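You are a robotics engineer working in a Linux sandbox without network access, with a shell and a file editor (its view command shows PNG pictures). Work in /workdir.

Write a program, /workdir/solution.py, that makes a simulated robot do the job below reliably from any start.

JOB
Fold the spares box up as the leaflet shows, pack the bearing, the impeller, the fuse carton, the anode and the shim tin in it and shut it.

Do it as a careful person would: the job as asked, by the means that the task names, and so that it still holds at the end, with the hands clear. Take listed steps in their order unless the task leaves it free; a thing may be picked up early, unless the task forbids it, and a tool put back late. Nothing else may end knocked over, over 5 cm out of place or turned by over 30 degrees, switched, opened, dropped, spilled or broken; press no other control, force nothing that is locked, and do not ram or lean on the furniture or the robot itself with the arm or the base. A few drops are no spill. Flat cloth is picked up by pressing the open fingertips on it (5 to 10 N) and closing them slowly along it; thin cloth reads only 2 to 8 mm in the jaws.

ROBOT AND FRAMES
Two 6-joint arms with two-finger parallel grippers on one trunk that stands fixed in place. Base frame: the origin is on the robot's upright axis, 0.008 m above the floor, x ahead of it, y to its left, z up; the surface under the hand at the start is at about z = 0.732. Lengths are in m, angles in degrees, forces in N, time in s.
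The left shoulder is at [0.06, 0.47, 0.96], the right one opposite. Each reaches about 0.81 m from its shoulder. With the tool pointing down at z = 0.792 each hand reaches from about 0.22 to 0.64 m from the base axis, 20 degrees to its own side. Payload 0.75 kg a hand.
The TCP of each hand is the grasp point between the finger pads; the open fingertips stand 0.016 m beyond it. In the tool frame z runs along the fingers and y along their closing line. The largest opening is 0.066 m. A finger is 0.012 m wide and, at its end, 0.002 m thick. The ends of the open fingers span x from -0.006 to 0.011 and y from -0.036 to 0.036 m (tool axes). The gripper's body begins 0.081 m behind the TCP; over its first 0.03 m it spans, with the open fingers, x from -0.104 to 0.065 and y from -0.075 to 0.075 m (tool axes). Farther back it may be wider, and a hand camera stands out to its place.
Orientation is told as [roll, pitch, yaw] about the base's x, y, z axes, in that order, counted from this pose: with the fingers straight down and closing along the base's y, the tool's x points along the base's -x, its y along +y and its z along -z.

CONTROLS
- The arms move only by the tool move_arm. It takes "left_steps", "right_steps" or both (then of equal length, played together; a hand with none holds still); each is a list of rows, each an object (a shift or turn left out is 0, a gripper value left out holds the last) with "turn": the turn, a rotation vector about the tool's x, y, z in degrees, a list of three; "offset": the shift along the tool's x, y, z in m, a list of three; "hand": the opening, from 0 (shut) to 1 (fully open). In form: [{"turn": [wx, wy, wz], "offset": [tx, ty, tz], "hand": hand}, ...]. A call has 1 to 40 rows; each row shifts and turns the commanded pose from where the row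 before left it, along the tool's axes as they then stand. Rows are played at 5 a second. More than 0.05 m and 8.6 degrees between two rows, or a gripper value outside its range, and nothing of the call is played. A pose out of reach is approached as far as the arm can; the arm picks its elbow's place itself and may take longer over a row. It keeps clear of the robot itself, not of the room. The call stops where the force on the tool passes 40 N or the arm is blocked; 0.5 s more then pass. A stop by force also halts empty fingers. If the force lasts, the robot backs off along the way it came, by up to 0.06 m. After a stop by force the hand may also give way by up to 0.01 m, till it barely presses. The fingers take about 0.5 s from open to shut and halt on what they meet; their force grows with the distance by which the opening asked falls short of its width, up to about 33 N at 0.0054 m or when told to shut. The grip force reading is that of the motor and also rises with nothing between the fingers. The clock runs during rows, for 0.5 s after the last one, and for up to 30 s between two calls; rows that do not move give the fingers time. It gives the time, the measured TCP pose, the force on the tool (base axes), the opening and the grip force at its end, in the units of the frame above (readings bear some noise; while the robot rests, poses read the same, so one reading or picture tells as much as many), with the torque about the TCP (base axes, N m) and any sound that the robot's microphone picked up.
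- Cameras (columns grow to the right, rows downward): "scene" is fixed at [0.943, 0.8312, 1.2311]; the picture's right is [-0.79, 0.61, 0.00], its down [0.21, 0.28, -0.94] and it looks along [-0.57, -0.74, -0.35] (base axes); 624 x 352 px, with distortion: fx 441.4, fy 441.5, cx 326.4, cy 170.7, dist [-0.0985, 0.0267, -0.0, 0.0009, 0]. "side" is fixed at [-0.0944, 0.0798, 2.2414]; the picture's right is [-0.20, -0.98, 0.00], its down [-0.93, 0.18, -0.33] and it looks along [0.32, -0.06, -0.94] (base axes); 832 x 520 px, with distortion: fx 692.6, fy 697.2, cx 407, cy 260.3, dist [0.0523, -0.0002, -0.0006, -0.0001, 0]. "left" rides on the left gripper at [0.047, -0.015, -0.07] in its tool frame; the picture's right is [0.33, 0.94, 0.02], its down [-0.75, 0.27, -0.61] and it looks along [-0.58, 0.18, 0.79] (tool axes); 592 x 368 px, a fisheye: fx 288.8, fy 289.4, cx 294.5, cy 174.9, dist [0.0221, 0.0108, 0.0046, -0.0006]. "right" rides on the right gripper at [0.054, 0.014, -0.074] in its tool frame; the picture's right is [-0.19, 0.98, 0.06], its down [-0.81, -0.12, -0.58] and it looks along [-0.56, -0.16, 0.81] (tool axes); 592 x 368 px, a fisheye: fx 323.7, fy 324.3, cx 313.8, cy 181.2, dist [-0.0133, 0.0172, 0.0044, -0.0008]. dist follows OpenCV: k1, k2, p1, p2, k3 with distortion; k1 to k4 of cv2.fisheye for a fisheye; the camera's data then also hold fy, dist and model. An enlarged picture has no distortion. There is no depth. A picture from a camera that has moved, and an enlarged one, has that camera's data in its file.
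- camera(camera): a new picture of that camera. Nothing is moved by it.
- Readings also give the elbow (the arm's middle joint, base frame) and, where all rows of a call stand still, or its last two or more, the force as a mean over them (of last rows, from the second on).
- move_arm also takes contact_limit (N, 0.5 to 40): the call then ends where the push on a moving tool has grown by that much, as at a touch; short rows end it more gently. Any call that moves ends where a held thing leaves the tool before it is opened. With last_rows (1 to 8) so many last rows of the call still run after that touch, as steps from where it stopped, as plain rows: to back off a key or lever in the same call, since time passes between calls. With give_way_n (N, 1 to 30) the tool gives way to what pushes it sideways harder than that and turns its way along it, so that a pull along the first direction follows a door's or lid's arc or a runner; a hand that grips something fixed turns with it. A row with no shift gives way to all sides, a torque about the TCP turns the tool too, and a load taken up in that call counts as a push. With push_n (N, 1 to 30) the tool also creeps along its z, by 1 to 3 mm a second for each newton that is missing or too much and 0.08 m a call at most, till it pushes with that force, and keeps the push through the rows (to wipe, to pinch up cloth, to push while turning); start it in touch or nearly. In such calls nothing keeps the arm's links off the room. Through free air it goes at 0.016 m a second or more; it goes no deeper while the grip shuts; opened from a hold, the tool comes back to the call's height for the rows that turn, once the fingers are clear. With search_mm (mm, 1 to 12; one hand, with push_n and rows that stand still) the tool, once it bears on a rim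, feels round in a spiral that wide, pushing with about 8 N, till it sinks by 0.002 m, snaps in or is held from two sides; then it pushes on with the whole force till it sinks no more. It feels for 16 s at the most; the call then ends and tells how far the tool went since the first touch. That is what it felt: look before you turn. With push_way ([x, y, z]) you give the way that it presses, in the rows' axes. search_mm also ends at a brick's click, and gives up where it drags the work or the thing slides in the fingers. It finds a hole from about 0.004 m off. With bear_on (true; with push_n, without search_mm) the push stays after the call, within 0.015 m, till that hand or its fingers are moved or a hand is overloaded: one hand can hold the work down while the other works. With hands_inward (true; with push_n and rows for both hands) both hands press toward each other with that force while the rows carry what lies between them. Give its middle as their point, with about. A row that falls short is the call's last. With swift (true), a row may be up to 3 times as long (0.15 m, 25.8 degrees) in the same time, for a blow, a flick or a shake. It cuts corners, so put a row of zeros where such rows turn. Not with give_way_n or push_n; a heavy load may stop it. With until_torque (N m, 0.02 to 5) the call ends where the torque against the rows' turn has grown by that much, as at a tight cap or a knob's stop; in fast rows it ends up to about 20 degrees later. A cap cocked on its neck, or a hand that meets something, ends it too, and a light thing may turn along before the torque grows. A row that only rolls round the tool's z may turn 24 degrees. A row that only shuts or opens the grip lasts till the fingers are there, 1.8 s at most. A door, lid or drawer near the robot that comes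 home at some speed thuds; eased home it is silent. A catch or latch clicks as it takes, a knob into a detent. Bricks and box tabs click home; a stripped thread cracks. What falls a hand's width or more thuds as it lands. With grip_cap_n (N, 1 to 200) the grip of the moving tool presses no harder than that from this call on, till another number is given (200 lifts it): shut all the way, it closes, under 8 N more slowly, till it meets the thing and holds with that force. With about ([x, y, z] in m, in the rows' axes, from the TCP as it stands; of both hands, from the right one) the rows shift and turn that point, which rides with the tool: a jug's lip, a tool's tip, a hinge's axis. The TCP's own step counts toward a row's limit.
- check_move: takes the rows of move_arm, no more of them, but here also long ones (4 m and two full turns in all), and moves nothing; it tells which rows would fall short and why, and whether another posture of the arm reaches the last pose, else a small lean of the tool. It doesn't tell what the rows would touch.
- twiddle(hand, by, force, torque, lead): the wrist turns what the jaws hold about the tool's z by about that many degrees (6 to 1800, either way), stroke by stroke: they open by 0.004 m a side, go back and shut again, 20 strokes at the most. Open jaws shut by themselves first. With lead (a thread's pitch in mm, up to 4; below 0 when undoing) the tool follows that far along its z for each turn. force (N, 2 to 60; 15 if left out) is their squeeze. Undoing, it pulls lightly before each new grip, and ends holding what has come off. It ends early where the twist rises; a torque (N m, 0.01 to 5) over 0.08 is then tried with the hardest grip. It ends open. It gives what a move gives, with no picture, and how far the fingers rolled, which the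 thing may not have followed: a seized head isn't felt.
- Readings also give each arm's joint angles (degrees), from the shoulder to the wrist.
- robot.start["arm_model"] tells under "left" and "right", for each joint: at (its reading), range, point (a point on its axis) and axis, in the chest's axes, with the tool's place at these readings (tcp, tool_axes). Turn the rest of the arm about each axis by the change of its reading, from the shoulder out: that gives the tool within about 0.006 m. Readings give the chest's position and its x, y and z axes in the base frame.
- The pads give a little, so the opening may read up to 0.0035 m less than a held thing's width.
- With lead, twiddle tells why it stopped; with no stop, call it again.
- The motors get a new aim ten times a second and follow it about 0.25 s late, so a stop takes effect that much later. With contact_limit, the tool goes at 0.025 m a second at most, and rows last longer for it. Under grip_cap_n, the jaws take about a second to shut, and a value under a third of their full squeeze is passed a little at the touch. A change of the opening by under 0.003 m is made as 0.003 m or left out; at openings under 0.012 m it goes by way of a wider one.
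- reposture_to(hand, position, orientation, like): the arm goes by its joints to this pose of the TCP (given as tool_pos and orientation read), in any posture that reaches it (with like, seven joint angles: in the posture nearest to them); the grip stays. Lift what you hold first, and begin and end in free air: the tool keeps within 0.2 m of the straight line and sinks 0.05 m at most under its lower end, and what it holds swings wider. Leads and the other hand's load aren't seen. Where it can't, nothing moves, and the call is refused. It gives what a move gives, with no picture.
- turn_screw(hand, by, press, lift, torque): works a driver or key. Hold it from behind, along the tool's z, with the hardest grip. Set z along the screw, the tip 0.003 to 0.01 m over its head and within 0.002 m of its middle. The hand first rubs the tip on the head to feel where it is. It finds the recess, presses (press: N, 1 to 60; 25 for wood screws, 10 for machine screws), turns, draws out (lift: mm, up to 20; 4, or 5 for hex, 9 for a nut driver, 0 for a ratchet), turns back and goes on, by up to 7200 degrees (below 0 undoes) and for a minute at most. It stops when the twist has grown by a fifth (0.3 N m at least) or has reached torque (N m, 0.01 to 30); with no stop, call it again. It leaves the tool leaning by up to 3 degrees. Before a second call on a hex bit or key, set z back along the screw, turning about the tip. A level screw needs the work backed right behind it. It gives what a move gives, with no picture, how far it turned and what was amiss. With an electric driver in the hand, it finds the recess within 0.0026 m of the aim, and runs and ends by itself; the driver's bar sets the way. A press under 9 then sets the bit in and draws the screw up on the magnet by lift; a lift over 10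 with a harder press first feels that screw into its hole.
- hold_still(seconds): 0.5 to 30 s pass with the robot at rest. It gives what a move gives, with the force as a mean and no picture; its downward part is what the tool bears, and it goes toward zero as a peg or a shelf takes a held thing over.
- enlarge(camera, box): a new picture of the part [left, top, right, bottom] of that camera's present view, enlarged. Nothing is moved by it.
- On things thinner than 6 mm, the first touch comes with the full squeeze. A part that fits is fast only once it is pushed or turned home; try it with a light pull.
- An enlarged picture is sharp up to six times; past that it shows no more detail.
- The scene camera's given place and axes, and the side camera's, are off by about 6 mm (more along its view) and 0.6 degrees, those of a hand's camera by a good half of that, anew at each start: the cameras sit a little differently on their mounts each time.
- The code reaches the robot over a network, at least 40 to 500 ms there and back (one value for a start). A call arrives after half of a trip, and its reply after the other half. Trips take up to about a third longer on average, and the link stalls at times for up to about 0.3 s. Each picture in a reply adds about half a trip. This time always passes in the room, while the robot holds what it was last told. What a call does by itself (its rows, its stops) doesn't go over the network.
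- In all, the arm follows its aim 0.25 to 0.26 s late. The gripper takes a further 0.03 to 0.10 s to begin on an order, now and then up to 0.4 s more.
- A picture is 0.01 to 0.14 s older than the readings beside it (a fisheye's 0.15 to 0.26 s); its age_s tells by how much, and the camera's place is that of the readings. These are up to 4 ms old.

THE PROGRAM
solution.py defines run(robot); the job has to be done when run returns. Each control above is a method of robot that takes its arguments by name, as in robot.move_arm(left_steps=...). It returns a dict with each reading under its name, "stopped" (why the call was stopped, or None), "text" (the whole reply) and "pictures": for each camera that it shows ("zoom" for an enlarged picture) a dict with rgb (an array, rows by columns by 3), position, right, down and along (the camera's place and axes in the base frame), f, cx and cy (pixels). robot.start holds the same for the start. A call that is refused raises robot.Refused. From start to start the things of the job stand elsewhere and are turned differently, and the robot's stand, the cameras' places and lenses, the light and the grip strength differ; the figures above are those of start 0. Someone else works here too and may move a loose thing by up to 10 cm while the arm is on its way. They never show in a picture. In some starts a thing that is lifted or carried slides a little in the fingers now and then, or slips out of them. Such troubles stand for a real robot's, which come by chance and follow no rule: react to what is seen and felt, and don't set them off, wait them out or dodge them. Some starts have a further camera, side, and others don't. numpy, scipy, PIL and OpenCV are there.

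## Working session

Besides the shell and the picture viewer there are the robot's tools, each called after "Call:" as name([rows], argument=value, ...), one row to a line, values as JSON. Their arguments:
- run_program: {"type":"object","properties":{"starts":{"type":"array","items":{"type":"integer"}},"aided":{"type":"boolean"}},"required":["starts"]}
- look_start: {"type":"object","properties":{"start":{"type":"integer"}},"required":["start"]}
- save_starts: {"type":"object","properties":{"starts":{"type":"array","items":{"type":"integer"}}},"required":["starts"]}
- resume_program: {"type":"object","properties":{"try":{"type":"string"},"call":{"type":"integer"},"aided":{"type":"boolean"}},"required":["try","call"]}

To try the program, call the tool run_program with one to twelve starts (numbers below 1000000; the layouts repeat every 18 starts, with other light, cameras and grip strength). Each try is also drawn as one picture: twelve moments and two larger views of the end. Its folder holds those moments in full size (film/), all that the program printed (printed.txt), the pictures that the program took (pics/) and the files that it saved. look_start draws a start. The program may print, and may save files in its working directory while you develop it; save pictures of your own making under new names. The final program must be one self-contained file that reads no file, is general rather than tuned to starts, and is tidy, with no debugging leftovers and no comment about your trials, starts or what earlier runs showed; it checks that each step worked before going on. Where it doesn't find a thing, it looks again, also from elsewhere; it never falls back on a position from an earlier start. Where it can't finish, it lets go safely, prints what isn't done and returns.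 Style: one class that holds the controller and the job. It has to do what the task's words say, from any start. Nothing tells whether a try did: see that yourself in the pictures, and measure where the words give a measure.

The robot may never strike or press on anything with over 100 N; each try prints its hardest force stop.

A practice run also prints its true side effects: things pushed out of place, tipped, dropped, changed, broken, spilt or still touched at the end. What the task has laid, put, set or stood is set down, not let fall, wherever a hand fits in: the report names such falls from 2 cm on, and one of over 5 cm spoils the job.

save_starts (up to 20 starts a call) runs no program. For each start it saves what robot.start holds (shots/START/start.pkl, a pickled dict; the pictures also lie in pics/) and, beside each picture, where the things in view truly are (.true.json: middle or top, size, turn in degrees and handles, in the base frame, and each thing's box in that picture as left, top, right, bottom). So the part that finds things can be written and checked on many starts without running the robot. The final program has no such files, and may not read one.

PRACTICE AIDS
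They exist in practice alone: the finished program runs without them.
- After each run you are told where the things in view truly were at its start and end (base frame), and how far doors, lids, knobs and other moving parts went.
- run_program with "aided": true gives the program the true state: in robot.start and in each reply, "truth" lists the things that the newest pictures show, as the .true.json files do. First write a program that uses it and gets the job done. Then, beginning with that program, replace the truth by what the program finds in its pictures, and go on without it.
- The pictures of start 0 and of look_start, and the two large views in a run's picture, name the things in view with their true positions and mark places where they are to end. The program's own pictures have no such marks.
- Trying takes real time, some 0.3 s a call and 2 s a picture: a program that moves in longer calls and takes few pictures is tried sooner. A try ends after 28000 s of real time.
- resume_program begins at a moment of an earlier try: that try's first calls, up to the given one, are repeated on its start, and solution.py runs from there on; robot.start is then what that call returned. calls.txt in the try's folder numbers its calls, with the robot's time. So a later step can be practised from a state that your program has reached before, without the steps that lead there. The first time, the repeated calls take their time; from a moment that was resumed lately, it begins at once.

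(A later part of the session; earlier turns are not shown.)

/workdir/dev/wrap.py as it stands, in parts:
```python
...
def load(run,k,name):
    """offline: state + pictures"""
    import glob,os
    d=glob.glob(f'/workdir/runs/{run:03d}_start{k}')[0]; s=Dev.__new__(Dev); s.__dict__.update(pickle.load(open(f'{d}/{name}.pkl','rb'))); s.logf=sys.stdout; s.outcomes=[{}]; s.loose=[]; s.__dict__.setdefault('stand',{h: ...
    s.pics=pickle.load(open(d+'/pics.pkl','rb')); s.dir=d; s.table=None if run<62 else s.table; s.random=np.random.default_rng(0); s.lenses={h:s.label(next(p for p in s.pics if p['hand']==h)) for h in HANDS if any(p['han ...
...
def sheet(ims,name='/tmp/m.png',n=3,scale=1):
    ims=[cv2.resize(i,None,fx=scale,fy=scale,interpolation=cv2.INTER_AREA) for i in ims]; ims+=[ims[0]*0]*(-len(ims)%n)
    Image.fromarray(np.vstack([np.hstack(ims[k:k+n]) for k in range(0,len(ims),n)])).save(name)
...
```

Call:
resume_program(try="094_start37", call=440, aided=true)

```text
start 37: the program ran to its end; ended at 2084 s after 254 calls; force stops 0; side effects: none; picture: runs/096_start37/film.png
truly, at the start (base frame, m): spares box middle [0.324, -0.109, 0.733], turned 26.0 degrees; bearing middle [0.451, -0.32, 0.742], turned -23.0 degrees; spares box inside top [0.323, -0.107, 0.735], turned 26.0 degrees; impeller middle [0.601, -0.328, 0.742], turned 121.0 degrees; fuse carton middle [0.415, 0.225, 0.742], turned -125.0 degrees; anode middle [0.569, 0.244, 0.741], turned 123.0 degrees; shim tin middle [0.487, -0.412, 0.742], turned -52.0 degrees; spares box right back ear middle [0.387, 0.039, 0.733], turned to 0.0 degrees (shut 90.0, open 0.0); spares box back wall middle [0.278, -0.013, 0.733], turned to -0.0 degrees (shut 90.0, open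 0.0); spares box right lid wing middle [0.333, 0.129, 0.733], turned to 0.0 degrees (shut 90.0, open 0.0); spares box right side middle [0.433, -0.056, 0.733], turned to 0.0 degrees (shut 90.0, open 0.0); spares box lid middle [0.234, 0.078, 0.733], turned to -0.0 degrees (shut 90.0, open 0.0); spares box inner wall middle [0.394, -0.254, 0.733], turned to -0.0 degrees (shut 90.0, open 0.0); spares box wall top middle [0.382, -0.23, 0.733], turned to -0.0 degrees (shut 90.0, open 0.0); spares box front wall middle [0.37, -0.205, 0.733], turned to -0.0 degrees (shut 90.0, open 0.0); spares box left back ear middle [0.169, -0.066, 0.733], turned to 0.0 degrees (shut 90.0, open 0.0)
truly, at the end (base frame, m): spares box middle [0.388, -0.092, 0.733], turned 3.0 degrees; bearing middle [0.456, -0.321, 0.755], turned -21.0 degrees; spares box inside top [0.388, -0.09, 0.735], turned 3.0 degrees; impeller middle [0.601, -0.328, 0.742], turned 121.0 degrees; fuse carton middle [0.422, 0.227, 0.742], turned -125.0 degrees; anode middle [0.569, 0.244, 0.741], turned 123.0 degrees; shim tin middle [0.487, -0.412, 0.742], turned -52.0 degrees; spares box lid flap middle [0.376, 0.155, 0.871], turned to 49.9 degrees (shut 90.0, open 0.0); spares box left lid wing middle [0.29, 0.079, 0.824], turned to 95.7 degrees (shut 90.0, open 0.0); spares box lid middle [0.379, 0.091, 0.807], turned to -0.3 degrees (shut 90.0, open 0.0); spares box wall top middle [0.392, -0.17, 0.782], turned to 85.2 degrees (shut 90.0, open 0.0); spares box left front ear middle [0.325, -0.173, 0.757], turned to 89.6 degrees (shut 90.0, open 0.0); spares box front wall middle [0.392, -0.174, 0.758], turned to 89.4 degrees (shut 90.0, open 0.0); spares box right lid wing middle [0.47, 0.087, 0.824], turned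 to 95.9 degrees (shut 90.0, open 0.0); spares box inner wall middle [0.392, -0.167, 0.759], turned to 94.0 degrees (shut 90.0, open 0.0); spares box left back ear middle [0.316, -0.021, 0.757], turned to 98.0 degrees (shut 90.0, open 0.0)
truly, parts that move: spares box right back ear turns from 90 (shut) to 0 (open) degrees: 0 at the start, -11.2 to 172 on the way, 97.2 at the end; spares box back wall turns from 90 (shut) to 0 (open) degrees: -0 at the start, -0.1 to 90.8 on the way, 35.9 at the end; spares box right lid wing turns from 90 (shut) to 0 (open) degrees: 0 at the start, -0.1 to 172 on the way, 95.9 at the end; spares box right side turns from 90 (shut) to 0 (open) degrees: 0 at the start, 0 to 140 on the way, 90.7 at the end; spares box lid turns from 90 (shut) to 0 (open) degrees: -0 at the start, -1.9 to 12.1 on the way, -0.3 at the end; spares box inner wall turns from 90 (shut) to 0 (open) degrees: -0 at the start, -1 to 110.5 on the way, 94 at the end; spares box wall top turns from 90 (shut) to 0 (open) degrees: -0 at the start, -0 to 97.7 on the way, 85.2 at the end; spares box front wall turns from 90 (shut) to 0 (open) degrees: -0 at the start, -0.1 to 91.3 on the way, 89.4 at the end
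13 the bearing is not to be seen
13 the left hand does not reach
13 the left hand does not reach
13 the left hand does not reach
13 the left hand does not reach
gave up
```

```bash
cd /workdir && ls runs/096_start37 && grep -v '^ *$' runs/096_start37/log.txt | cut -c1-220 | head -120; sed -n 85,160p src/d_look.py
```

```text
calls.txt
end.pkl
film
film.png
log.txt
pics
pics.pkl
printed.txt
sheet.png
solution.py
441 l park/travel [-73 499 275] w66 N0 P6  @-4,4,-3,1
442 r approach/travel [  52 -231   87] w66 N0 P1  @-4,4,-3,1
DET impeller/0 z174 0.23 [ 83. 141.] pic443
DET shim tin/0 z174 0.79 [1. 2.] pic443
DET bearing/0 z174 0.80 [-0.  1.] pic443
444 r upend/approach [  52 -230   30] w66 N0 P1  @-4,4,-3,1
DET bearing/0 z116 0.67 [-0.  2.] pic445
446 r upend/rise [  54 -231   81] w66 N0 P0  @-4,4,-3,1
UPEND bearing 10.506096654410044
447 r upend/travel [  52 -235   56] w66 N0 P1  @-4,4,-3,1
448 r stow/upend [  51 -235    6] w66 N0 P2  @-4,4,-3,1
449 r upend/grip [  52 -234    5] w46 N23 P-2  @-4,4,-3,1
450 r stow/upend [  54 -228   17] w46 N23 P1  @-4,4,-3,1
451 r upend/grip [  55 -228   18] w66 N0 P0  @-4,4,-3,1
452 r stow/upend [  41 -256   91] w66 N0 P3  @-4,4,-3,1
453 r view/travel [  38 -251  224] w66 N0 P1  @-4,4,-3,1
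DET bearing/0 z326 0.20 [-170.   89.] pic454
DET bearing/1 z326 0.52 [-6. 10.] pic454
455 r view/travel [ 113 -298  162] w66 N0 P2  @-4,4,-3,1
DET bearing/0 z265 0.23 [134.  32.] pic456
DET bearing/1 z265 0.65 [-6.  2.] pic456
SEEK True 2 ['impeller', 'fuse carton', 'anode', 'shim tin', 'bearing']
STANDS bearing [0.456, -0.321, 0.755] 90 (44, 20, 44)
457 r approach/travel [  55 -232   89] w66 N0 P1  @-4,4,-3,1
458 r approach/travel [  52 -230   86] w66 N0 P-0  @-4,4,-3,1
DET impeller/0 z173 0.23 [196.  31.] pic459
DET shim tin/0 z173 0.22 [-359.    6.] pic459
DET bearing/0 z173 0.24 [-228.  146.] pic459
DET bearing/1 z173 0.64 [-47. 178.] pic459
460 r approach/travel [ 86 -52  86] w66 N0 P2  @-4,4,-3,1
DET bearing/0 z173 0.18 [-234.   97.] pic461
DET bearing/1 z173 0.47 [-88. 204.] pic461
462 r view/travel [  7 -72 224] w66 N0 P4  @-4,4,-3,1
DET bearing/0 z311 0.32 [-96. 296.] pic463
DET bearing/1 z311 0.41 [-65. 304.] pic463
464 r view/travel [-42  13 223] w66 N0 P3  @-4,4,-3,1
DET bearing/0 z319 0.32 [-35. 170.] pic465
DET bearing/1 z319 0.40 [-69. 297.] pic465
466 r view/travel [ -23 -158  220] w66 N0 P3  @-4,4,-3,1
DET bearing/0 z321 0.30 [-98. 304.] pic467
DET bearing/1 z321 0.59 [-175.  101.] pic467
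468 r park/travel [-105 -301  276] w66 N0 P6  @-4,4,-3,1
469 l view/travel [  3 223 201] w66 N0 P1  @-4,4,-3,1
DET bearing/0 z278 0.20 [-100.  345.] pic470
DET bearing/1 z278 0.31 [-330.  424.] pic470
471 l park/travel [-73 499 275] w66 N0 P7  @-4,4,-3,1
472 r view/travel [-110   42  179] w66 N0 P1  @-4,4,-3,1
DET bearing/0 z277 0.24 [-70. 290.] pic473
DET bearing/1 z277 0.32 [-240.   95.] pic473
474 r view/travel [ -99 -167  181] w66 N0 P5  @-4,4,-3,1
DET bearing/0 z280 0.26 [-248.  246.] pic475
DET bearing/1 z280 0.68 [-3.  0.] pic475
SEEK True 6 ['impeller', 'fuse carton', 'anode', 'shim tin', 'bearing']
476 r approach/travel [  54 -232   86] w66 N0 P-0  @-4,4,-3,1
DET impeller/0 z173 0.23 [196.  28.] pic477
DET shim tin/0 z173 0.22 [-358.    5.] pic477
DET bearing/0 z173 0.23 [-230.  149.] pic477
DET bearing/1 z173 0.56 [-45. 178.] pic477
478 r view/travel [  41 -213  229] w66 N0 P3  @-4,4,-3,1
DET bearing/0 z329 0.20 [-174.   88.] pic479
DET bearing/1 z329 0.54 [5. 2.] pic479
480 r view/travel [ -89 -219  166] w66 N0 P5  @-4,4,-3,1
DET bearing/0 z264 0.21 [-42. 152.] pic481
DET bearing/1 z264 0.49 [63. 78.] pic481
482 r view/travel [ 121 -326  182] w66 N0 P1  @-4,4,-3,1
DET bearing/0 z280 0.28 [ 10. -10.] pic483
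DET bearing/1 z280 0.61 [-4.  3.] pic483
484 r view/travel [ 19 -81 196] w66 N0 P3  @-4,4,-3,1
DET bearing/0 z292 0.29 [-261.  227.] pic485
DET bearing/1 z292 0.48 [-84. 140.] pic485
486 r view/travel [  91 -392  204] w66 N0 P-3  @-4,4,-3,1
DET bearing/0 z306 0.29 [-1. -6.] pic487
DET bearing/1 z306 0.21 [ -62. -269.] pic487
488 r view/travel [ 201 -252  180] w66 N0 P-0  @-4,4,-3,1
DET bearing/0 z273 0.25 [135.  46.] pic489
DET bearing/1 z273 0.24 [ -2. -79.] pic489
490 r view/travel [-131 -343  169] w66 N0 P15  @-4,4,-3,1
DET bearing/0 z270 0.28 [144.  51.] pic491
DET bearing/1 z270 0.38 [116.  28.] pic491
492 r view/travel [-171  -19  173] w66 N0 P2  @-4,4,-3,1
DET bearing/0 z272 0.28 [-240.  231.] pic493
DET bearing/1 z272 0.36 [-467.  350.] pic493
494 r view/travel [-100 -441  211] w66 N0 P5  @-4,4,-3,1
DET bearing/0 z313 0.21 [ 223. -181.] pic495
DET bearing/1 z313 0.28 [-116. -172.] pic495
496 r view/travel [ 244 -368  166] w66 N0 P0  @-4,4,-3,1
DET bearing/0 z245 0.14 [ 401. -113.] pic497
DET bearing/1 z245 0.39 [209. 131.] pic497
498 r view/travel [ -6  75 171] w66 N0 P4  @-4,4,-3,1
DET bearing/0 z252 0.29 [-87. 288.] pic499
DET bearing/1 z252 0.45 [-74. 306.] pic499
500 r view/travel [-178  -62  165] w66 N0 P11  @-4,4,-3,1
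DET bearing/0 z266 0.27 [-234.  237.] pic501
DET bearing/1 z266 0.74 [-11.   1.] pic501
SEEK True 12 ['impeller', 'fuse carton', 'anode', 'shim tin', 'bearing']
502 r approach/travel [  45 -228   85] w66 N0 P0  @-4,4,-3,1
DET impeller/0 z171 0.23 [198.  29.] pic503
DET shim tin/0 z171 0.22 [-359.    6.] pic503
DET bearing/0 z171 0.00 [ -93. -191.] pic503
DET bearing/1 z171 0.60 [-168.  109.] pic503
504 r view/travel [  33 -220  222] w66 N0 P3  @-4,4,-3,1
DET bearing/0 z324 0.21 [-171.   87.] pic505
DET bearing/1 z324 0.44 [ -16. -349.] pic505
506 r view/travel [ -39 -290  171] w66 N0 P6  @-4,4,-3,1
DET bearing/0 z272 0.29 [ 1. -8.] pic507
DET bearing/1 z272 0.55 [-55. 157.] pic507
508 r view/travel [ 16 -72 212] w66 N0 P2  @-4,4,-3,1
DET bearing/0 z310 0.31 [-259.  224.] pic509
DET bearing/1 z310 0.53 [-316.  175.] pic509
510 r view/travel [-68 -71 208] w66 N0 P4  @-4,4,-3,1
DET bearing/0 z309 0.31 [-92. 295.] pic511
DET bearing/1 z309 0.43 [-69. 311.] pic511
512 r view/travel [-117 -332  228] w66 N0 P9  @-4,4,-3,1
DET bearing/0 z330 0.28 [  2. -12.] pic513
DET bearing/1 z330 0.43 [66. 74.] pic513
514 r view/travel [ 159 -285  203] w66 N0 P0  @-4,4,-3,1
DET bearing/0 z296 0.24 [135.  32.] pic515
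DET bearing/1 z296 0.43 [155.  73.] pic515
516 r view/travel [-182 -102  193] w66 N0 P10  @-4,4,-3,1
DET bearing/0 z292 0.25 [-230.  239.] pic517
                self.outcomes = [{}]
                return pictures
            self.box, self.angles = box, before
        raise RuntimeError("the box's outline does not match")

    def on_top(self, points, margin=0):
        """Whether points lie over the open part of the top, in front of the leaflet or beside it."""
        x, y, _ = np.moveaxis(apply(inv(self.leaflet), points), -1, 0)
        depth = np.where(np.abs(y) < LEAFLET_SIZE[0] / 2 + 12 + margin, -12, 260)
        (front, right), (_, left) = self.table
        return np.min([x - front, depth - x, y - right, left - y], 0) > margin

    def spare_distance(self, points, name):
        """How far points are, seen from above, from all spares but that one."""
        places = {**self.spares, **{other: self.box @ place for other, place in self.packed.items()}}
        distances = [norm(points[..., :2] - place[:2, 3]) - 25 for other, place in places.items() if other != name]
        return np.min([np.full(points.shape[:-1], 999), *distances], 0)

    def detect(self, picture, name, shape, expected):
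        """The best match for a spare in a picture: its likeness and its place."""
        logs = np.log(cv2.GaussianBlur(picture["rgb"].astype("f4"), (0, 0), .6) + 15)
        tints = np.dstack([logs[..., 1], logs[..., 0] - logs[..., 1], logs[..., 2] - logs[..., 1]])
        camera = self.camera(picture)
        shaded = (camera @ inv(picture["seat"]) - self.box)[2, 3] < 55  # by the hand itself, so brightness tells little
        weights = np.array([.35 if shaded else 1, 2.5, 1.5])
        place, foot = at(*(camera[:2, 3] + 150 * camera[:2, 2]), self.box[2, 3] - 1.5), np.zeros(3)
        for cell, half, angles in ((2.5, 320, range(0, 180, 15)), (1.2, 50, range(-28, 29, 4)), (.7, 44, (-2, 0, 2))):
            offsets = np.arange(-half, half + .1, cell)
            points = apply(place, np.stack(np.broadcast_arrays(offsets, offsets[:, None], shape.height), -1))
            pixels = project(picture, apply(inv(camera), points)).astype("f4")
            image = cv2.remap(tints, pixels, None, cv2.INTER_LINEAR, borderMode=cv2.BORDER_REPLICATE)
            possible = self.from_above(picture, shrink(picture["clear"], 15), points) * self.on_top(points)
            if shape is not SPARES[name][0]:  # a plain face is easily taken for a part of another spare
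                possible = possible * (self.spare_distance(points, name) > 5)
            ground = CARDBOARD if expected is not None and in_box(inv(self.box) @ expected) else BENCH
            scores = np.array([likeness(image, weights, shape, ground, angle, cell, foot) for angle in angles]) * possible
            index, row, column = np.unravel_index(scores.argmax(), scores.shape)
            expected = place = place @ at(offsets[column], offsets[row]) @ rz(angles[index])
            eye = (inv(place) @ camera)[:3, 3]
            foot = eye * shape.height / eye[2]
            if scores.max() < .25:
                break
        return scores.max(), place

    def spot(self, pictures, name, expected=None):
        """Note where a spare is, if one of the pictures shows it; where it is expected, a weaker likeness will do."""
        best = least = .62
        for picture, shape in product(pictures, SPARES[name] if name in self.upset else SPARES[name][:1]):
            score, place = self.detect(picture, name, shape, expected)
            score += .24 * (expected is not None and norm((place - expected)[:2, 3]) < 20)
            if score > best:
                best, self.spares[name], self.shapes[name] = score, place, shape
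        return best > least

    def seek(self, names, near, pictures=()):
        """Look the top over, beginning near a place, till these spares are found."""
        unseen = apply(self.leaflet, list(product(range(-330, 200, 45), range(-540, 560, 45), [20])))
        unseen, names = unseen[self.on_top(unseen, 15)], list(names)
        while True:
            names = [name for name in names if not (pictures and self.spot(pictures, name))]
            for picture in pictures:
                eye = self.camera(picture)[:3, 3]
                rings = unseen[:, None] + apply(rz(np.arange(0, 360, 45)), [(35, 0, 0)])[:, 0]
                whole = self.from_above(picture, picture["clear"], rings).min(1) > .5
                unseen = unseen[~whole | (norm((unseen - eye)[:, :2]) > .7 * (eye - unseen)[:, 2])]
            if not names or not len(unseen):
                return not names
            first = unseen[norm(unseen - near[:3, 3]).argmin()]
            hand = LEFT if first[1] > 0 else RIGHT
            homeward = (SHOULDER[hand] - first) * (1, 1, 0)
            direction = unit(homeward) * np.clip(norm(homeward) / 350 - 1.2, 0, .9) + (0, 0, 1)
            self.park(OTHER[hand])
            patch = apply(inv(self.box), unseen[norm(unseen - first) < 125])
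            pictures = [self.view(hand, patch, direction @ self.box[:3, :3], 270)]
            unseen = unseen[norm(unseen - first) > 50]
```

```bash
cd /workdir && cat dev/wrap.py; cat dev/pc; sed -n 225,307p src/a_strokes.py
```

```text
"""dev subclass: truth logging, checkpoints"""
import sys,pickle,time,traceback; sys.path.insert(0,'/workdir')
from main import *
import main
from PIL import Image
np.set_printoptions(suppress=True,linewidth=200,precision=1)
TN={'left side':'near side','right side':'far side','left front ear':'near front ear','right front ear':'far front ear','left back ear':'near back ear','right back ear':'far back ear','left lid wing':'near wing','right lid wing':'far wing','lid flap':'flap'}
short=lambda n:''.join(w[0] for w in n.split()) if n not in('far wing','near wing','flap') else {'far wing':'fW','near wing':'nW','flap':'fl'}[n]
class Dev(SparesBox):
    def __init__(s,robot,resume=None):
        super().__init__(robot); s.n=0; s.true={}; s.tt={}; s.cams=robot.start['pictures']
        if resume: s.__dict__.update(pickle.load(open(resume,'rb')))
        if resume and not s.shapes: s.shapes={n:v[0] for n,v in SPARES.items()}
        s.pics=[]; s.shots=[]; s.t0=time.time(); s.logf=open('log.txt','w'); s.eat(robot.start)
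    def log(s,*a): print(*a,file=s.logf,flush=True)
    def eat(s,r):
        s.fresh={}
        for t in r.get('truth') or []:
            s.tt[t['name']]=t
            if 'now' in t: n=t['name'][11:]; s.true[TN.get(n,n)]=s.fresh[TN.get(n,n)]=t['now']
    def err(s):
        t=s.tt.get('spares box')
        if t is None or s.box is None: return ''
        e=apply(inv(s.box),[1000*np.array(t['centre'])])[0]
        return f"@{e[0]:.0f},{e[1]:.0f},{e[2]:.0f},{t['yaw']-yaw(s.box):.0f}"+(f" tilt{t['tilt']}" if t['tilt'] else '')
    def call(s,name,**kw):
        old=dict(s.true); r=super().call(name,**kw); s.n+=1; s.eat(r)
        if name in('move_arm','reposture_to'):
            h=LEFT if 'left_steps' in kw or kw.get('hand')==LEFT else RIGHT
            fs=[f.name for f in traceback.extract_stack() if f.filename.endswith(('main.py','solution.py')) and f.name not in('call','play','run','attempt','<lambda>','work','go','<genexpr>')]
            extra=[l[:150] for l in r['text'].split('\n') if not l.startswith(('left_','right_','left joints','right joints','time_s','chest','head pan','stops so far')) and l.strip() and 'stopped: None' not in l]
            ch=' '.join(f"{short(k)}{v:.0f}" for k,v in s.fresh.items() if abs(v-old.get(k,0))>=1.5)
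            s.log(s.n,h[0],'/'.join(fs[-2:]),s.reached(h)[:3,3].round().astype(int),f"w{s.opening(h):.0f} N{r[h+'_grip_force']:.0f} P{-s.deflection(h)[1]/s.give(h):.0f}" if name=='move_arm' else 'w0 N0 P0',ch,s.err(),*extra)
        return r
    def load_offset(s,*a):
        v=super().load_offset(*a); s.log(f'OFF {v:.0f}'); return v
    def snap(s,h):
        p=super().snap(h); p.update(n=s.n,true=dict(s.true),tt=dict(s.tt),box=s.box,angles=dict(s.angles)); s.pics.append(p); return p
    def true_box(s):
        P=[];W=[]
        for n,p in(('back wall',(0,81.7)),('front wall',(0,-81.8)),('left side',(-96.6,0)),('right side',(96.6,0))):
            t=s.tt.get('spares box '+n)
            if TN.get(n,n) in s.fresh: P.append(p); W.append(t['pivot'][:2])
        t=s.tt['spares box']; P=np.c_[P+[(0,0)],np.zeros(len(P)+1)]; W=1000*np.array(W+[t['centre'][:2]])
        x=least_squares(lambda x:np.r_[(apply(at(x[0],x[1])@rz(x[2]),P)[:,:2]-W).ravel(),x[2]-t['yaw']],[0,0,0]).x
        return at(x[0],x[1],s.box[2,3])@rz(x[2])
    def sync(s):
        if not s.tt: return
        s.call('hold_still',seconds=.5); s.box=getattr(s,'corr',np.eye(4))@s.true_box(); s.angles.update({k:v for k,v in s.true.items() if k in PANELS})
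    def old(s,f):
        d=pickle.load(open(f,'rb')); s.box=d['B'].copy(); s.box[:3,3]*=1000; s.adrift=set(); s.n=d['n']; s.cams=d['cams']
        for h in HANDS:
            for k in('zero','aim','sent'): getattr(s,k)[h]=np.degrees(d[k][h])
            s.way[h]=d['way'][h]; s.trim[h]=np.degrees(d['trim'][h][1]); s.backlash[h]=np.zeros(6)
    def zoom(s,p=(0,50,40),half=220,cam='scene'):
        c=s.cams[cam]; P=np.array([c['right'],c['down'],c['along']])@(apply(s.box,[p])[0]-1000*np.array(c['position'])); u,v=c['cx']+c['f']*P[0]/P[2],c['cy']+c['f']*P[1]/P[2]; H,W=c['rgb'].shape[:2]; a=half/P[2]*c['f']
        s.show(s.call('enlarge',camera=cam,box=[int(max(0,u-a)),int(max(0,v-a*H/W)),int(min(W,u+a)),int(min(H,v+a*H/W))])['pictures']['zoom']['rgb'])
    def show(s,im):
        s.shots.append(cv2.resize(im,(592,368))); sheet(s.shots,'sheet.png')
    def mark(s,name):
        pickle.dump({k:v for k,v in s.__dict__.items() if k not in('robot','pics','logf','pictures','shots')},open(name+'.pkl','wb'))
        if name=='end': pickle.dump([{k:v for k,v in p.items() if k not in('card','top','clear')} for p in s.pics],open('pics.pkl','wb'))
        s.log('MARK',name,s.n,f"t={s.reply['time_s']:.0f} real={time.time()-s.t0:.0f}")
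    def report(s,e): s.log('FAIL',s.i,e); print(s.i,str(e)[:45]); s.zoom()
    def spare(s,n): t=s.tt[n]; return s.corr@at(*1000*np.array(t['centre'][:2]),s.box[2,3]-1.5)@rz(t['yaw'])
    def seek(s,names,*a):
        if s.tt and not hasattr(s,'corr'): s.call('hold_still',seconds=.5); s.corr=s.box@inv(s.true_box())
        n=len(s.pics); r=super().seek(names,*a); s.log('SEEK',r,len(s.pics)-n,list(s.spares)); return r
    def detect(s,p,n,sh,e):
        sc,pl=super().detect(p,n,sh,e); n,k=next((n,v.index(sh)) for n,v in SPARES.items() if sh in v)
        if sc>.55 or s.i: s.log(f"DET {n}/{k} z{s.camera(p)[2,3]-s.box[2,3]:.0f} {sc:.2f}",(inv(s.spare(n))@pl)[:2,3].round() if n in s.tt else '',f"pic{p['n']}")
        return sc,pl
    def estimate(s,P,exp):
        P[0].update(exp=dict(exp),count=len(P)); t=time.time(); q=super().estimate(P,exp); e=to_vector(inv(s.corr@s.true_box())@s.box)[[0,1,5]].round().astype(int) if s.tt else ''
        s.log(f'{s.n} LOOK q{q:.2f} {time.time()-t:.0f}s',e,' '.join(f"{short(n)}{s.angles[n]:.0f}/{s.true.get(n,0):.0f}" for n in PANELS if n in exp or abs(s.angles[n]-s.true.get(n,s.angles[n]))>10)); return q
def drive(s,first=0,last=99):
    try:
        for s.i,(task,*step) in list(enumerate(s.steps()))[first:last]:
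            if not s.attempt(*step): print('gave up'); return
            s.mark(f's{s.i}')
        if last>19: s.let_go(); s.park(RIGHT); s.park(LEFT); print('DONE')
    except Exception: s.log(traceback.format_exc()); print(traceback.format_exc()[-200:])
    finally: s.mark('end')
def load(run,k,name):
    """offline: state + pictures"""
    import glob,os
    d=glob.glob(f'/workdir/runs/{run:03d}_start{k}')[0]; s=Dev.__new__(Dev); s.__dict__.update(pickle.load(open(f'{d}/{name}.pkl','rb'))); s.logf=sys.stdout; s.outcomes=[{}]; s.loose=[]; s.__dict__.setdefault('stand',{h:np.eye(4) for h in HANDS})
    s.pics=pickle.load(open(d+'/pics.pkl','rb')); s.dir=d; s.table=None if run<62 else s.table; s.random=np.random.default_rng(0); s.lenses={h:s.label(next(p for p in s.pics if p['hand']==h)) for h in HANDS if any(p['hand']==h for p in s.pics)}; return s
def overlay(s,p,box=None,angles=None):
    im=p['rgb'].copy(); view=inv(s.camera(p))@(s.box if box is None else box)
    for c in prisms(view,s.angles if angles is None else angles):
        c=c[len(c)//2:]; pts=np.linspace(c,np.roll(c,-1,0),8,axis=1).reshape(-1,3); cv2.polylines(im,[(project(p,pts)*8).astype('i4')],True,(0,0,255),1,cv2.LINE_AA,3)
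    if 'edges' in p:
        for e,c in zip(p['edges'],((255,0,0),(0,255,0))):
            for u,v in project(p,e[:,0]).round().astype(int): im[max(v-1,0):v+1,max(u-1,0):u+1]=c
    if s.leaflet is not None:
        c=apply(inv(s.camera(p))@s.leaflet@ry(30),[(0,-210,0),(0,210,0),(0,210,300),(0,-210,300)]); pts=np.linspace(c,np.roll(c,-1,0),20,axis=1).reshape(-1,3); cv2.polylines(im,[(project(p,pts)*8).astype('i4')],True,(255,0,255),1,cv2.LINE_AA,3)
    return im
def sheet(ims,name='/tmp/m.png',n=3,scale=1):
    ims=[cv2.resize(i,None,fx=scale,fy=scale,interpolation=cv2.INTER_AREA) for i in ims]; ims+=[ims[0]*0]*(-len(ims)%n)
    Image.fromarray(np.vstack([np.hstack(ims[k:k+n]) for k in range(0,len(ims),n)])).save(name)
SURV={0:60,3:60,8:60,9:60,**{k:61 for k in(1,2,4,5,6,7,10,11,12)}}
def surv(k):
    s=load(SURV[k],k,'s0'); s.all=s.pics; s.pics=[p for p in s.pics if p['n']<=s.n]; return s
def why(s,h,paths,o=JAWS,box=None):
    """per variant: worst pose and limiting term"""
    for v in paths:
        q=s.postures(h,(s.box if box is None else box)@v); g,r=balls(h,q,o); c=apply(s.stand[h],g); cm=balls(h,q-s.zero[h],o)[0]; z=c[...,2]-s.box[2,3]; rd=q-s.zero[h]
        T={'plate':beyond(cm,*PLATE)-18-r,'turret':np.maximum(norm((cm-SHOULDER[h])[...,:2])-TURRET[0],cm[...,2]-TURRET[1])-r,'top':np.where(np.arange(len(r))<8,999,z)-r,'scene':s.scene_distance(c)-r,'joint':3*np.minimum(rd-JOINT_LOW,JOINT_HIGH-rd),'other':s.gap_to_other(h,g,r)[:,None]-10,'wrap':150-np.abs(np.diff(q,axis=0))}
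        T.update({n:np.maximum(norm(c[...,:2]-p[:2,3])-28,z-21)-r for n,p in s.spares.items()})
        print(' '.join(f"{k}{tuple(int(i) for i in np.unravel_index(a.argmin(),a.shape))}={a.min():.0f}" for k,a in T.items() if a.min()<8) or 'ok',end=' | ')
    print()
#!/usr/bin/env python3
"""pc RUNDIR call... : montage of the pictures taken at these calls"""
import cv2,numpy as np,glob,sys,os
d=glob.glob('/workdir/runs/'+sys.argv[1])[0]
calls=[int(l.split()[0]) for l in open(d+'/calls.txt') if l.split()[-1] in('camera','enlarge')]
fs=sorted((f for f in glob.glob(d+'/pics/*.png') if not os.path.basename(f).startswith('000')),key=lambda f:int(os.path.basename(f).split('_')[0]))
print(len(calls),len(fs))
m=dict(zip(calls,fs)); ims=[cv2.resize(cv2.imread(m[int(c)]),(592,368)) for c in sys.argv[2:]]; print([os.path.basename(m[int(c)]) for c in sys.argv[2:]])
ims+=[ims[0]*0]*(len(ims)%2)
cv2.imwrite('/tmp/m.png',np.vstack([np.hstack(ims[k:k+2]) for k in range(0,len(ims),2)]))
                      for hand, end in ENDS.items()]]
    return needs


STAGES = stages()


# ---------------------------------------------------------------- the spares

# A way in which a spare may lie: its size, the least turn that leaves it the same to the jaws, and its top face
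# as rounded bars (half length, half width, corner radius, direction, tint) painted over each other.
Shape = namedtuple("Shape", "length width height period face")


def discs(*layers):
    return [(radius, radius, radius, 0, tint) for radius, tint in layers]


def block(length, width, height, tint):
    return Shape(length, width, height, 180, [(length / 2, width / 2, 1, 0, tint)])


# Tints as logarithms: brightness, red against green, blue against green.
STEEL, RUBBER, YELLOW, RED, HOLE = (.35, .13, .12), (-.75, .14, .1), (.25, .25, -.55), (-.3, .78, .08), (-1.4, .15, -.1)
BENCH, CARDBOARD = (-.1, .06, -.04), (-.05, .3, -.14)
# The upright shape comes first. The impeller is taken by the tips of two vanes, since a finger jams between vanes.
SPARES = {"bearing": [Shape(47, 47, 20, 20, discs((23.5, STEEL), (19.5, RUBBER), (13.5, STEEL), (10, RUBBER))),
                      block(44, 20, 44, STEEL)],
          "impeller": [Shape(52, 52, 20, 60, [(26, 2.3, 2, direction, RUBBER) for direction in (30, 90, 150)]
                             + discs((15, RUBBER), (9, YELLOW), (5.5, HOLE))), block(46, 20, 42, RUBBER)],
          "fuse carton": [Shape(56, 38, 20, 180, [(28, 19, 1, 0, YELLOW), (23, 13.5, 1, 0, STEEL)]),
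                          block(56, 38, 20, YELLOW), block(56, 20, 38, YELLOW), block(38, 20, 56, YELLOW)],
          "anode": [Shape(52, 30, 20, 180, [(26, 15, 5, 0, STEEL)] + discs((4, HOLE))),
                    block(52, 18, 30, STEEL), block(30, 18, 52, STEEL)],
          "shim tin": [Shape(44, 44, 20, 20, discs((22, RED)) + [(17.5, 7.5, 1, 0, STEEL)]),
                       Shape(44, 44, 20, 20, discs((22, RED))), block(41, 20, 41, RED)]}
HEADROOM = 40  # the tallest that a spare may stand in the box
SQUEEZE = {"bearing": 25, "impeller": 10, "fuse carton": 5, "anode": 25, "shim tin": 14}
SLOTS = at([50, -50, 50, -50, 0], [35, 35, -32, -32, 1], 1.5)
PITCHES = np.array([0, 12, -12, 24, -24, 35, -35, 45, -45, 53, -53])
COMPASS = rz(np.arange(0, 360, 15))


def in_box(places):
    return (np.abs(places[..., :2, 3]) < (85, 70)).all(-1)


def extents(shape, places):
    """How far a spare at these places reaches in each direction of the compass."""
    ways, half = COMPASS[:, :3, 0], np.array([shape.length, shape.width, 0]) / 2
    return places[..., :3, 3] @ ways.T + (np.abs(ways @ places[..., :3, :3]) @ half if shape.period == 180 else half[0])


def likeness(image, weights, shape, ground, angle, cell, foot):
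    """How well a spare, turned by that angle, matches a map of tints at each of its cells; 1 at best.

    Its darker sides show between its top face and where its foot appears.
    """
    offsets = cell * np.arange(-(42 // cell), 42 // cell + 1)
    points = np.stack(np.broadcast_arrays(offsets, offsets[:, None], 0), -1)
    face, mask = np.zeros(points.shape) + ground, np.zeros(points.shape[:2])
    for depth, (length, width, radius, direction, tint) in product(np.linspace(1, 0, 6), shape.face):
        half = np.array([length, width]) - radius
        distance = beyond(apply(rz(-angle - direction), points - depth * foot)[..., :2], -half, half) - radius
        face += np.clip(.5 - distance / 3, 0, 1)[..., None] * (tint - face - (.7 * (depth > 0), 0, 0))
        mask = np.maximum(mask, np.clip(3 - distance / 2, 0, 1))
    mask /= mask.sum()
    face = (face - np.tensordot(mask, face, 2)) * weights
    image = cv2.GaussianBlur((image * weights).astype("f4"), (0, 0), 1 / cell)
    common = sum(cv2.filter2D(image[..., i], -1, mask * face[..., i]) for i in range(3))
    variance = cv2.filter2D((image ** 2).sum(2), -1, mask) - (cv2.filter2D(image, -1, mask) ** 2).sum(2)
    return 2 * common / (variance + np.sum(mask * (face ** 2).sum(2)))


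def grasp(heading, pitch, roll=0):
    """Hand pose in the frame of a spare, whose origin lies under its middle, with x along its length.

    At the flattest pitch, which serves the edge of the arm's reach, the fingertips keep higher and end at the middle.
    """
    height, depth = (15, 0) if abs(pitch) > 45 else (12, 7 - np.abs(roll) / 2.5)
    return at(z=height) @ rz(heading) @ ry(pitch) @ rx(roll) @ at(z=-depth)
```

```bash
cd /workdir && cp solution.py dev/edge.py && cp solution_095.py solution.py && cat > /tmp/v.py <<'E'
import sys; sys.path.insert(0,'/workdir/dev')
from wrap import *
s=load(96,37,'end')
P={p['n']:p for p in s.pics}
sheet([P[n]['rgb'] for n in (454,456,459,475,479,483)],n=2)
E
python3 /tmp/v.py
```

```text
(no output)
```

View /tmp/m.png

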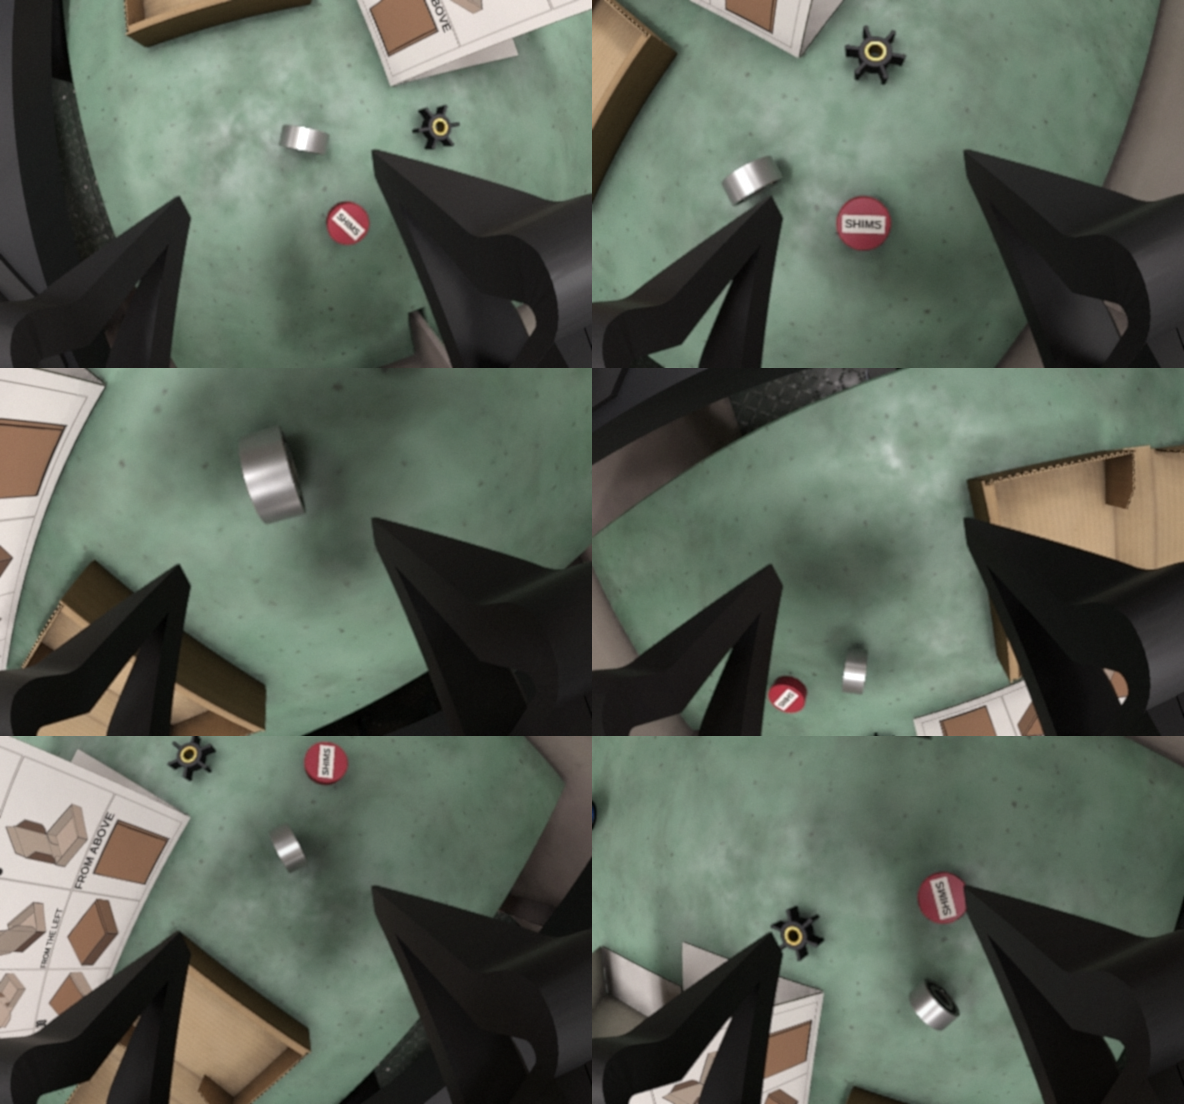

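```bash
cd /workdir && cat src/c_see.py
```

```text
    # ------------------------------------------------------------ seeing

    def snap(self, hand):
        """A picture of the hand's camera, with what is needed to place it."""
        picture = dict(self.call("camera", camera=hand)["pictures"][hand])
        u, _, v = np.linalg.svd(np.column_stack([picture["right"], picture["down"], picture["along"]]))
        given = at(*1000 * np.array(picture["position"]))
        given[:3, :3] = u @ v
        pose = self.read_pose(hand)
        picture.update(hand=hand, q=joints(hand, pose), opening=self.opening(hand), seat=inv(pose) @ given)
        return picture

    def camera(self, picture):
        hand = picture["hand"]
        return self.stand[hand] @ forward(hand, picture["q"] + self.zero[hand]) @ picture["seat"] @ self.mount[hand]

    def fingers(self, picture):
        """Mask of the hand's own fingers."""
        mask = np.zeros(picture["rgb"].shape[:2], "u1")
        for g in SIDES:
            corners = (FINGER_HULL + [0, picture["opening"] / 2, 0]) * [1, g, 1]
            corners = np.linspace(corners[:, None], corners[None], 5).reshape(-1, 3)
            pixels = project(picture, apply(inv(picture["seat"] @ self.mount[picture["hand"]]), corners))
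            cv2.fillConvexPoly(mask, cv2.convexHull(pixels.round().astype("i4")), 1)
        return grow(mask, 7)

    @staticmethod
    def tints(picture):
        """Smoothed picture, its redness (against green) and its warmth (red against blue)."""
        smooth = cv2.GaussianBlur(picture["rgb"].astype("f4"), (0, 0), .8) + 4
        return smooth, np.log(smooth[..., 0] / smooth[..., 1]), np.log(smooth[..., 0] / smooth[..., 2])

    def learn_colours(self, pictures):
        """How the top and the card look to a camera: the least and the most red of the tints that fill the work area."""
        samples = []
        for picture in pictures:
            smooth, redness, warmth = self.tints(picture)
            rows, columns = np.nonzero(~self.fingers(picture) & (smooth.max(2) > 50))
            x, y, _ = on_plane(self.camera(picture), rays(picture, np.c_[columns, rows]), self.box[2, 3]).T
            inside = (x > 230) & (x < 500) & (np.abs(y - self.box[1, 3]) < 400)
            samples.append(np.dstack([redness, warmth])[rows, columns][inside])
        red, warm = np.vstack(samples).T
        require(len(red) > 1000, "the top is not to be seen")
        top, card = np.percentile(red, [5, 95])
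        for _ in range(5):
            share = (red - top) / (card - top)
            top, card = np.median(red[share < .2]), np.median(red[share > .8])
        self.colours[pictures[0]["hand"]] = top, card, np.median(warm[share > .8])

    def label(self, picture):
        """Add masks of card and top to a picture, and two sets of edges: those of the box and of its dark, steep panels."""
        smooth, redness, warmth = self.tints(picture)
        top_red, card_red, card_warmth = self.colours[picture["hand"]]
        share, clear = (redness - top_red) / (card_red - top_red), ~self.fingers(picture)
        card = grow(shrink(clear & (share > .6) & (warmth > .6 * card_warmth) & (smooth[..., 0] > 42), 3), 3)
        _, parts, sizes, _ = cv2.connectedComponentsWithStats(card.astype("u1"))
        card &= sizes[parts, cv2.CC_STAT_AREA] > min(3500, card.sum() / 4)
        top = clear & (share < .3) & (smooth[..., 1] > 30) & (smooth[..., 0] < 240)
        outline = trace(picture, card & ~shrink(card, 3) & grow(shrink(top, 9), 17) & shrink(clear, 9),
                        smooth[..., 0] - .7 * np.exp(top_red) * smooth[..., 1])
        if self.table is not None:
            places = apply(inv(self.leaflet), on_plane(self.camera(picture), outline[:, 0], self.box[2, 3]))
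            outline = outline[(places[:, :2] > self.table[0] + (12, 30)).all(1)]
        light = cv2.medianBlur(cv2.morphologyEx(picture["rgb"][..., 1], cv2.MORPH_OPEN, np.ones((5, 5))), 5)
        steps = cv2.Canny((80 * np.log(light / 16 + 1)).astype("u1"), 25, 50, L2gradient=True) > 0
        shades = trace(picture, steps & shrink(grow(card, 5), 13), -light.astype("f4"))
        picture.update(card=card, top=top, clear=clear, edges=(outline, shades))
        return picture

    def from_above(self, picture, image, points):
        return sample(picture, image, apply(inv(self.camera(picture)), points))

    def search(self, evidence, template, angles, cell):
        """Where a template, drawn for each angle, best matches a map of the top."""
        xs, ys = np.arange(-250, 1200, cell), np.arange(-800, 800, cell)
        seen = evidence(np.stack(np.broadcast_arrays(xs, ys[:, None], self.box[2, 3]), -1)).astype("f4")
        half = 390 // cell
        offsets = cell * np.arange(-half, half + 1)
        drawn = template(np.stack(np.broadcast_arrays(offsets, offsets[:, None], 0), -1)).astype("f4")
        matches = []
        for angle in angles:
            turned = cv2.warpAffine(drawn, cv2.getRotationMatrix2D((half, half), -angle, 1), drawn.shape)
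            score = cv2.matchTemplate(seen, turned, cv2.TM_CCORR) / np.abs(drawn).sum()
            row, column = np.unravel_index(score.argmax(), score.shape)
            matches.append((score.max(), at(xs[column + half], ys[row + half], self.box[2, 3]) @ rz(angle)))
        return max(matches, key=lambda match: match[0])

    def search_blank(self, pictures):
        """How well the blank shows in these pictures, and its rough place."""
        def evidence(points):
            return np.clip(sum(self.from_above(p, p["card"] * 1. - p["top"], points) for p in pictures), -1, 1)

        def template(points):
            distance = box_distance(points, {})
            return 2. * (distance < 0) - (distance < 40)

        return self.search(evidence, template, range(-60, 61, 3), 5)

    def locate_camera(self, picture, blanks):
        """Fit the camera's pose over the flat blank, which lies near one of these places; tells whether the outline matched."""
        spread = np.array([20, 20, 20, 4, 4, 4])
        fits = [(guess, *fit_outline([picture], lambda v: ([inv(guess @ from_vector(v))], {}), spread))
                for guess in inv(np.reshape(blanks, (-1, 4, 4))) @ self.camera(picture)]
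        guess, x, slopes, misses = max(fits, key=lambda fit: np.sum(np.abs(fit[3]) < 1))
        doubt = 2 * inv(slopes.T @ slopes + np.diag(.1 / spread ** 2)) + np.diag([.4, .4, .4, .15, .15, .15]) ** 2
        picture.update(over_blank=guess @ from_vector(x), weight=np.linalg.cholesky(inv(doubt)).T)
        return len(misses) > 80 and np.mean(np.abs(misses) < 1) > .85

    def fingertips(self, pictures):
        """Rays to the corners of the open fingertips, which stay dark in all pictures of one camera."""
        first = pictures[0]
        light = np.percentile([picture["rgb"].max(2) for picture in pictures], 70, axis=0)
        corners = []
        for g, corner in zip(SIDES, TIP_CORNERS):
            tip, inner = project(first, apply(inv(first["seat"]), [corner, (12, 38 * g, 5)]))
            left, top = tip.round().astype(int) - 35
            patch = light[top:top + 70, left:left + 70]
            dark = np.argwhere(patch < np.mean(np.percentile(patch, [2, 70])))[:, ::-1] + [left, top]
            corners.append(dark[np.argsort(dark @ (inner - tip))[:14]].mean(0))
        return rays(first, corners)

    def calibrate(self, pictures, tips=()):
        """Joint offsets, the places of the arms and their cameras, and that of the blank, from located pictures of it."""
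        spread = np.array([1, .5, .5, 3, 2, 2, 4, 4, 4, .45, .45, .45, 3, 3, 2, .4, .4, .1])
        height = self.box[2, 3]

        def misses(x):
            self.box = at(*x[:3]) @ rz(x[3])
            parts = [[(x[2] - height) / 10], x[4:]]
            for hand, v in zip(HANDS, x[4:].reshape(2, -1) * spread):
                self.zero[hand], self.mount[hand] = v[:6], from_vector(v[6:12])
                self.stand[hand] = at(*SHOULDER[hand]) @ from_vector(v[12:]) @ inv(at(*SHOULDER[hand]))
            parts += [p["weight"] @ to_vector(inv(self.box @ p["over_blank"]) @ self.camera(p)) for p in pictures]
            for hand, sights in zip(HANDS, tips):
                corners = apply(inv(self.lenses[hand]["seat"] @ self.mount[hand]), TIP_CORNERS)
                parts.append((corners - sights * norm(corners)[:, None]).ravel() / .8)
            return np.concatenate(parts)

        fit = least_squares(misses, np.r_[self.box[:3, 3], yaw(self.box), np.zeros(36)], loss="soft_l1", f_scale=2,
                            x_scale=np.r_[5, 5, 5, np.ones(37)], max_nfev=30, ftol=1e-4)
        return np.median(np.abs(misses(fit.x)[37:]))

    def calibration_poses(self, hand, taken, count):
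        """Views of the blank whose postures differ most from each other and from those taken."""
        random, n = self.random, 3000
        turned = tool(0, 0, 0, random.uniform(-35, 25, n), random.uniform(-15, 50, n) * (1 if hand == LEFT else -1),
                      random.uniform(-180, 180, n))
        ends = min(-220, -self.box[1, 3]), max(280, -self.box[1, 3])
        poses = at(random.uniform(-150, 150, n), random.uniform(*ends, n), random.uniform(50, 130, n)) @ turned
        corners = np.vstack(prisms(np.eye(4), {}))
        corners = corners[(np.abs(corners[:, 0]) > 125) | (corners[:, 1] < -184) | (corners[:, 1] > 300)]
        corners = corners[apply(self.box, corners)[:, 0] > PLATE[1, 0] + 20]
        in_view = sample(taken[0], taken[0]["clear"], apply(inv(poses @ taken[0]["seat"]), corners))
        both_sides = np.minimum(in_view @ (corners[:, 0] > 0), in_view @ (corners[:, 0] < 0))
        q = self.postures(hand, self.box @ poses)
        good = (self.room(hand, q, alone=False) > 30) & ((self.box @ poses @ taken[0]["seat"])[:, 0, 3] > 220)
        require(good.any(), f"the {hand} hand cannot look at the blank")
        shown = in_view.sum(1) + 2 * np.minimum(both_sides, 8)
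        good &= shown >= np.percentile(shown[good], 70)
        poses, q = poses[good], q[good] * [2.5, 2, 1.5, 1, 1, .6]
        known, picks = [p["q"] * [2.5, 2, 1.5, 1, 1, .6] for p in taken], []
        for _ in range(min(count, len(q))):
            picks.append(norm(q[:, None] - np.array(known)).min(1).argmax())
            known.append(q[picks[-1]])
        return poses[sorted(picks, key=lambda i: q[i, 5])]

    def find_leaflet(self, pictures):
        """The leaflet's foot: the front edge of the strip of the top that paper hides from every view."""
        def evidence(points):
            papers = []
            for p in pictures:
                blue = self.tints(p)[0][..., 2]
                papers.append(p["clear"] & ~p["top"] & ~p["card"] & (blue > 1.2 * np.median(blue[p["top"]])))
            hidden = sum(self.from_above(p, paper, points) for p, paper in zip(pictures, papers))
            bare = sum(self.from_above(p, shrink(p["top"], 3), points) for p in pictures)
            return (hidden - 3 * bare) / (hidden + 3 * bare + .5)

        def template(points):
            depth, along = points[..., 0], np.abs(points[..., 1]) - LEAFLET_SIZE[0] / 2
            return np.where((depth > 0) & (along < 0), 1, -1) * (np.abs(depth) < 15) * (along < 40)

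        score, foot = self.search(evidence, template, np.arange(-45, 60.), 3)
        return foot if score > .25 else None

    def find_table(self, pictures):
        """Least and greatest x and y, in the leaflet's frame, of the part of the top that has been seen."""
        grid = np.stack(np.broadcast_arrays(np.arange(-500, 200, 5), np.arange(-800, 800, 5)[:, None], 0), -1)
        votes = sum(self.from_above(p, p["top"] * 2. - p["clear"], apply(self.leaflet, grid)) for p in pictures)
        return np.percentile(grid[grow(shrink(votes > 0, 9), 9)][:, :2], [.5, 99.5], axis=0)

    def find_furniture(self, pictures):
        self.leaflet = self.find_leaflet(pictures)
        require(self.leaflet is not None, "the leaflet is not to be seen")
        self.table = self.find_table(pictures)
        require(self.table[0, 1] > -700, "the wall at the end of the top is not to be seen")

    def scout(self):
        """Look over the work area and find the blank roughly; gives the pictures, and those located over the blank."""
        self.box, self.leaflet, self.table, self.spares = at(z=732), None, None, {}
        for hand in HANDS:
            self.anchor(hand, joints(hand, HOME[hand]))
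        pictures, finds = [], []
        views = np.array([(420, 330, 0), (400, 110, -10), (260, 80, 0), (280, 330, -25)], float)
        if self.lenses:  # a further attempt looks from elsewhere
            views += self.random.uniform((-30, -110, -25), (0, -40, 10), (4, 3))
        for hand, g in ((LEFT, 1), (RIGHT, -1)):
            own = []
            for x, y, heading in views:
                self.travel(hand, inv(self.box) @ tool(x, g * y, 1000, 0, g * 8, g * heading))
                own.append(self.snap(hand))
            self.learn_colours(own)
            finds.append(self.search_blank([self.label(picture) for picture in own]))
            pictures += own
            self.lenses[hand] = own[0]
        self.box = max(finds, key=lambda find: find[0])[1]
        blanks = [place @ at(0, [-45, 45, 0]) for _, place in finds if norm((place - self.box)[:3, 3]) < 100]
        return pictures, [picture for picture in pictures if self.locate_camera(picture, blanks)]

    def survey(self):
        """Find the blank, the leaflet and the spares, and calibrate both arms on the blank's outline."""
        self.surveyed = False
        pictures, located = self.scout()
        require(located, "the blank is not to be seen")
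        seeing = {picture["hand"] for picture in located}
        self.calibrate(located)
        self.find_furniture([picture for picture in pictures if picture["hand"] in seeing])
        for hand in sorted(HANDS, key=lambda each: each not in seeing):
            own = []
            for pose in self.calibration_poses(hand, [p for p in pictures if p["hand"] == hand], 9):
                self.travel(hand, pose)
                own.append(self.snap(hand))
            if hand not in seeing:
                self.learn_colours(own)
            pictures += own
            located += [picture for picture in own if self.locate_camera(self.label(picture), self.box)]
            self.park(hand)
            self.calibrate(located)
        located = [picture for picture in pictures if self.locate_camera(self.label(picture), self.box)]
        counts = [sum(picture["hand"] == hand for picture in located) for hand in HANDS]
        tips = [self.fingertips([picture for picture in pictures if picture["hand"] == hand]) for hand in HANDS]
        require(min(counts) > 3 and self.calibrate(located, tips) < 1.5, "the blank's outline does not match")
        self.find_furniture(pictures)
        self.seek(SPARES, self.box, pictures[:8])
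        self.surveyed = True
```

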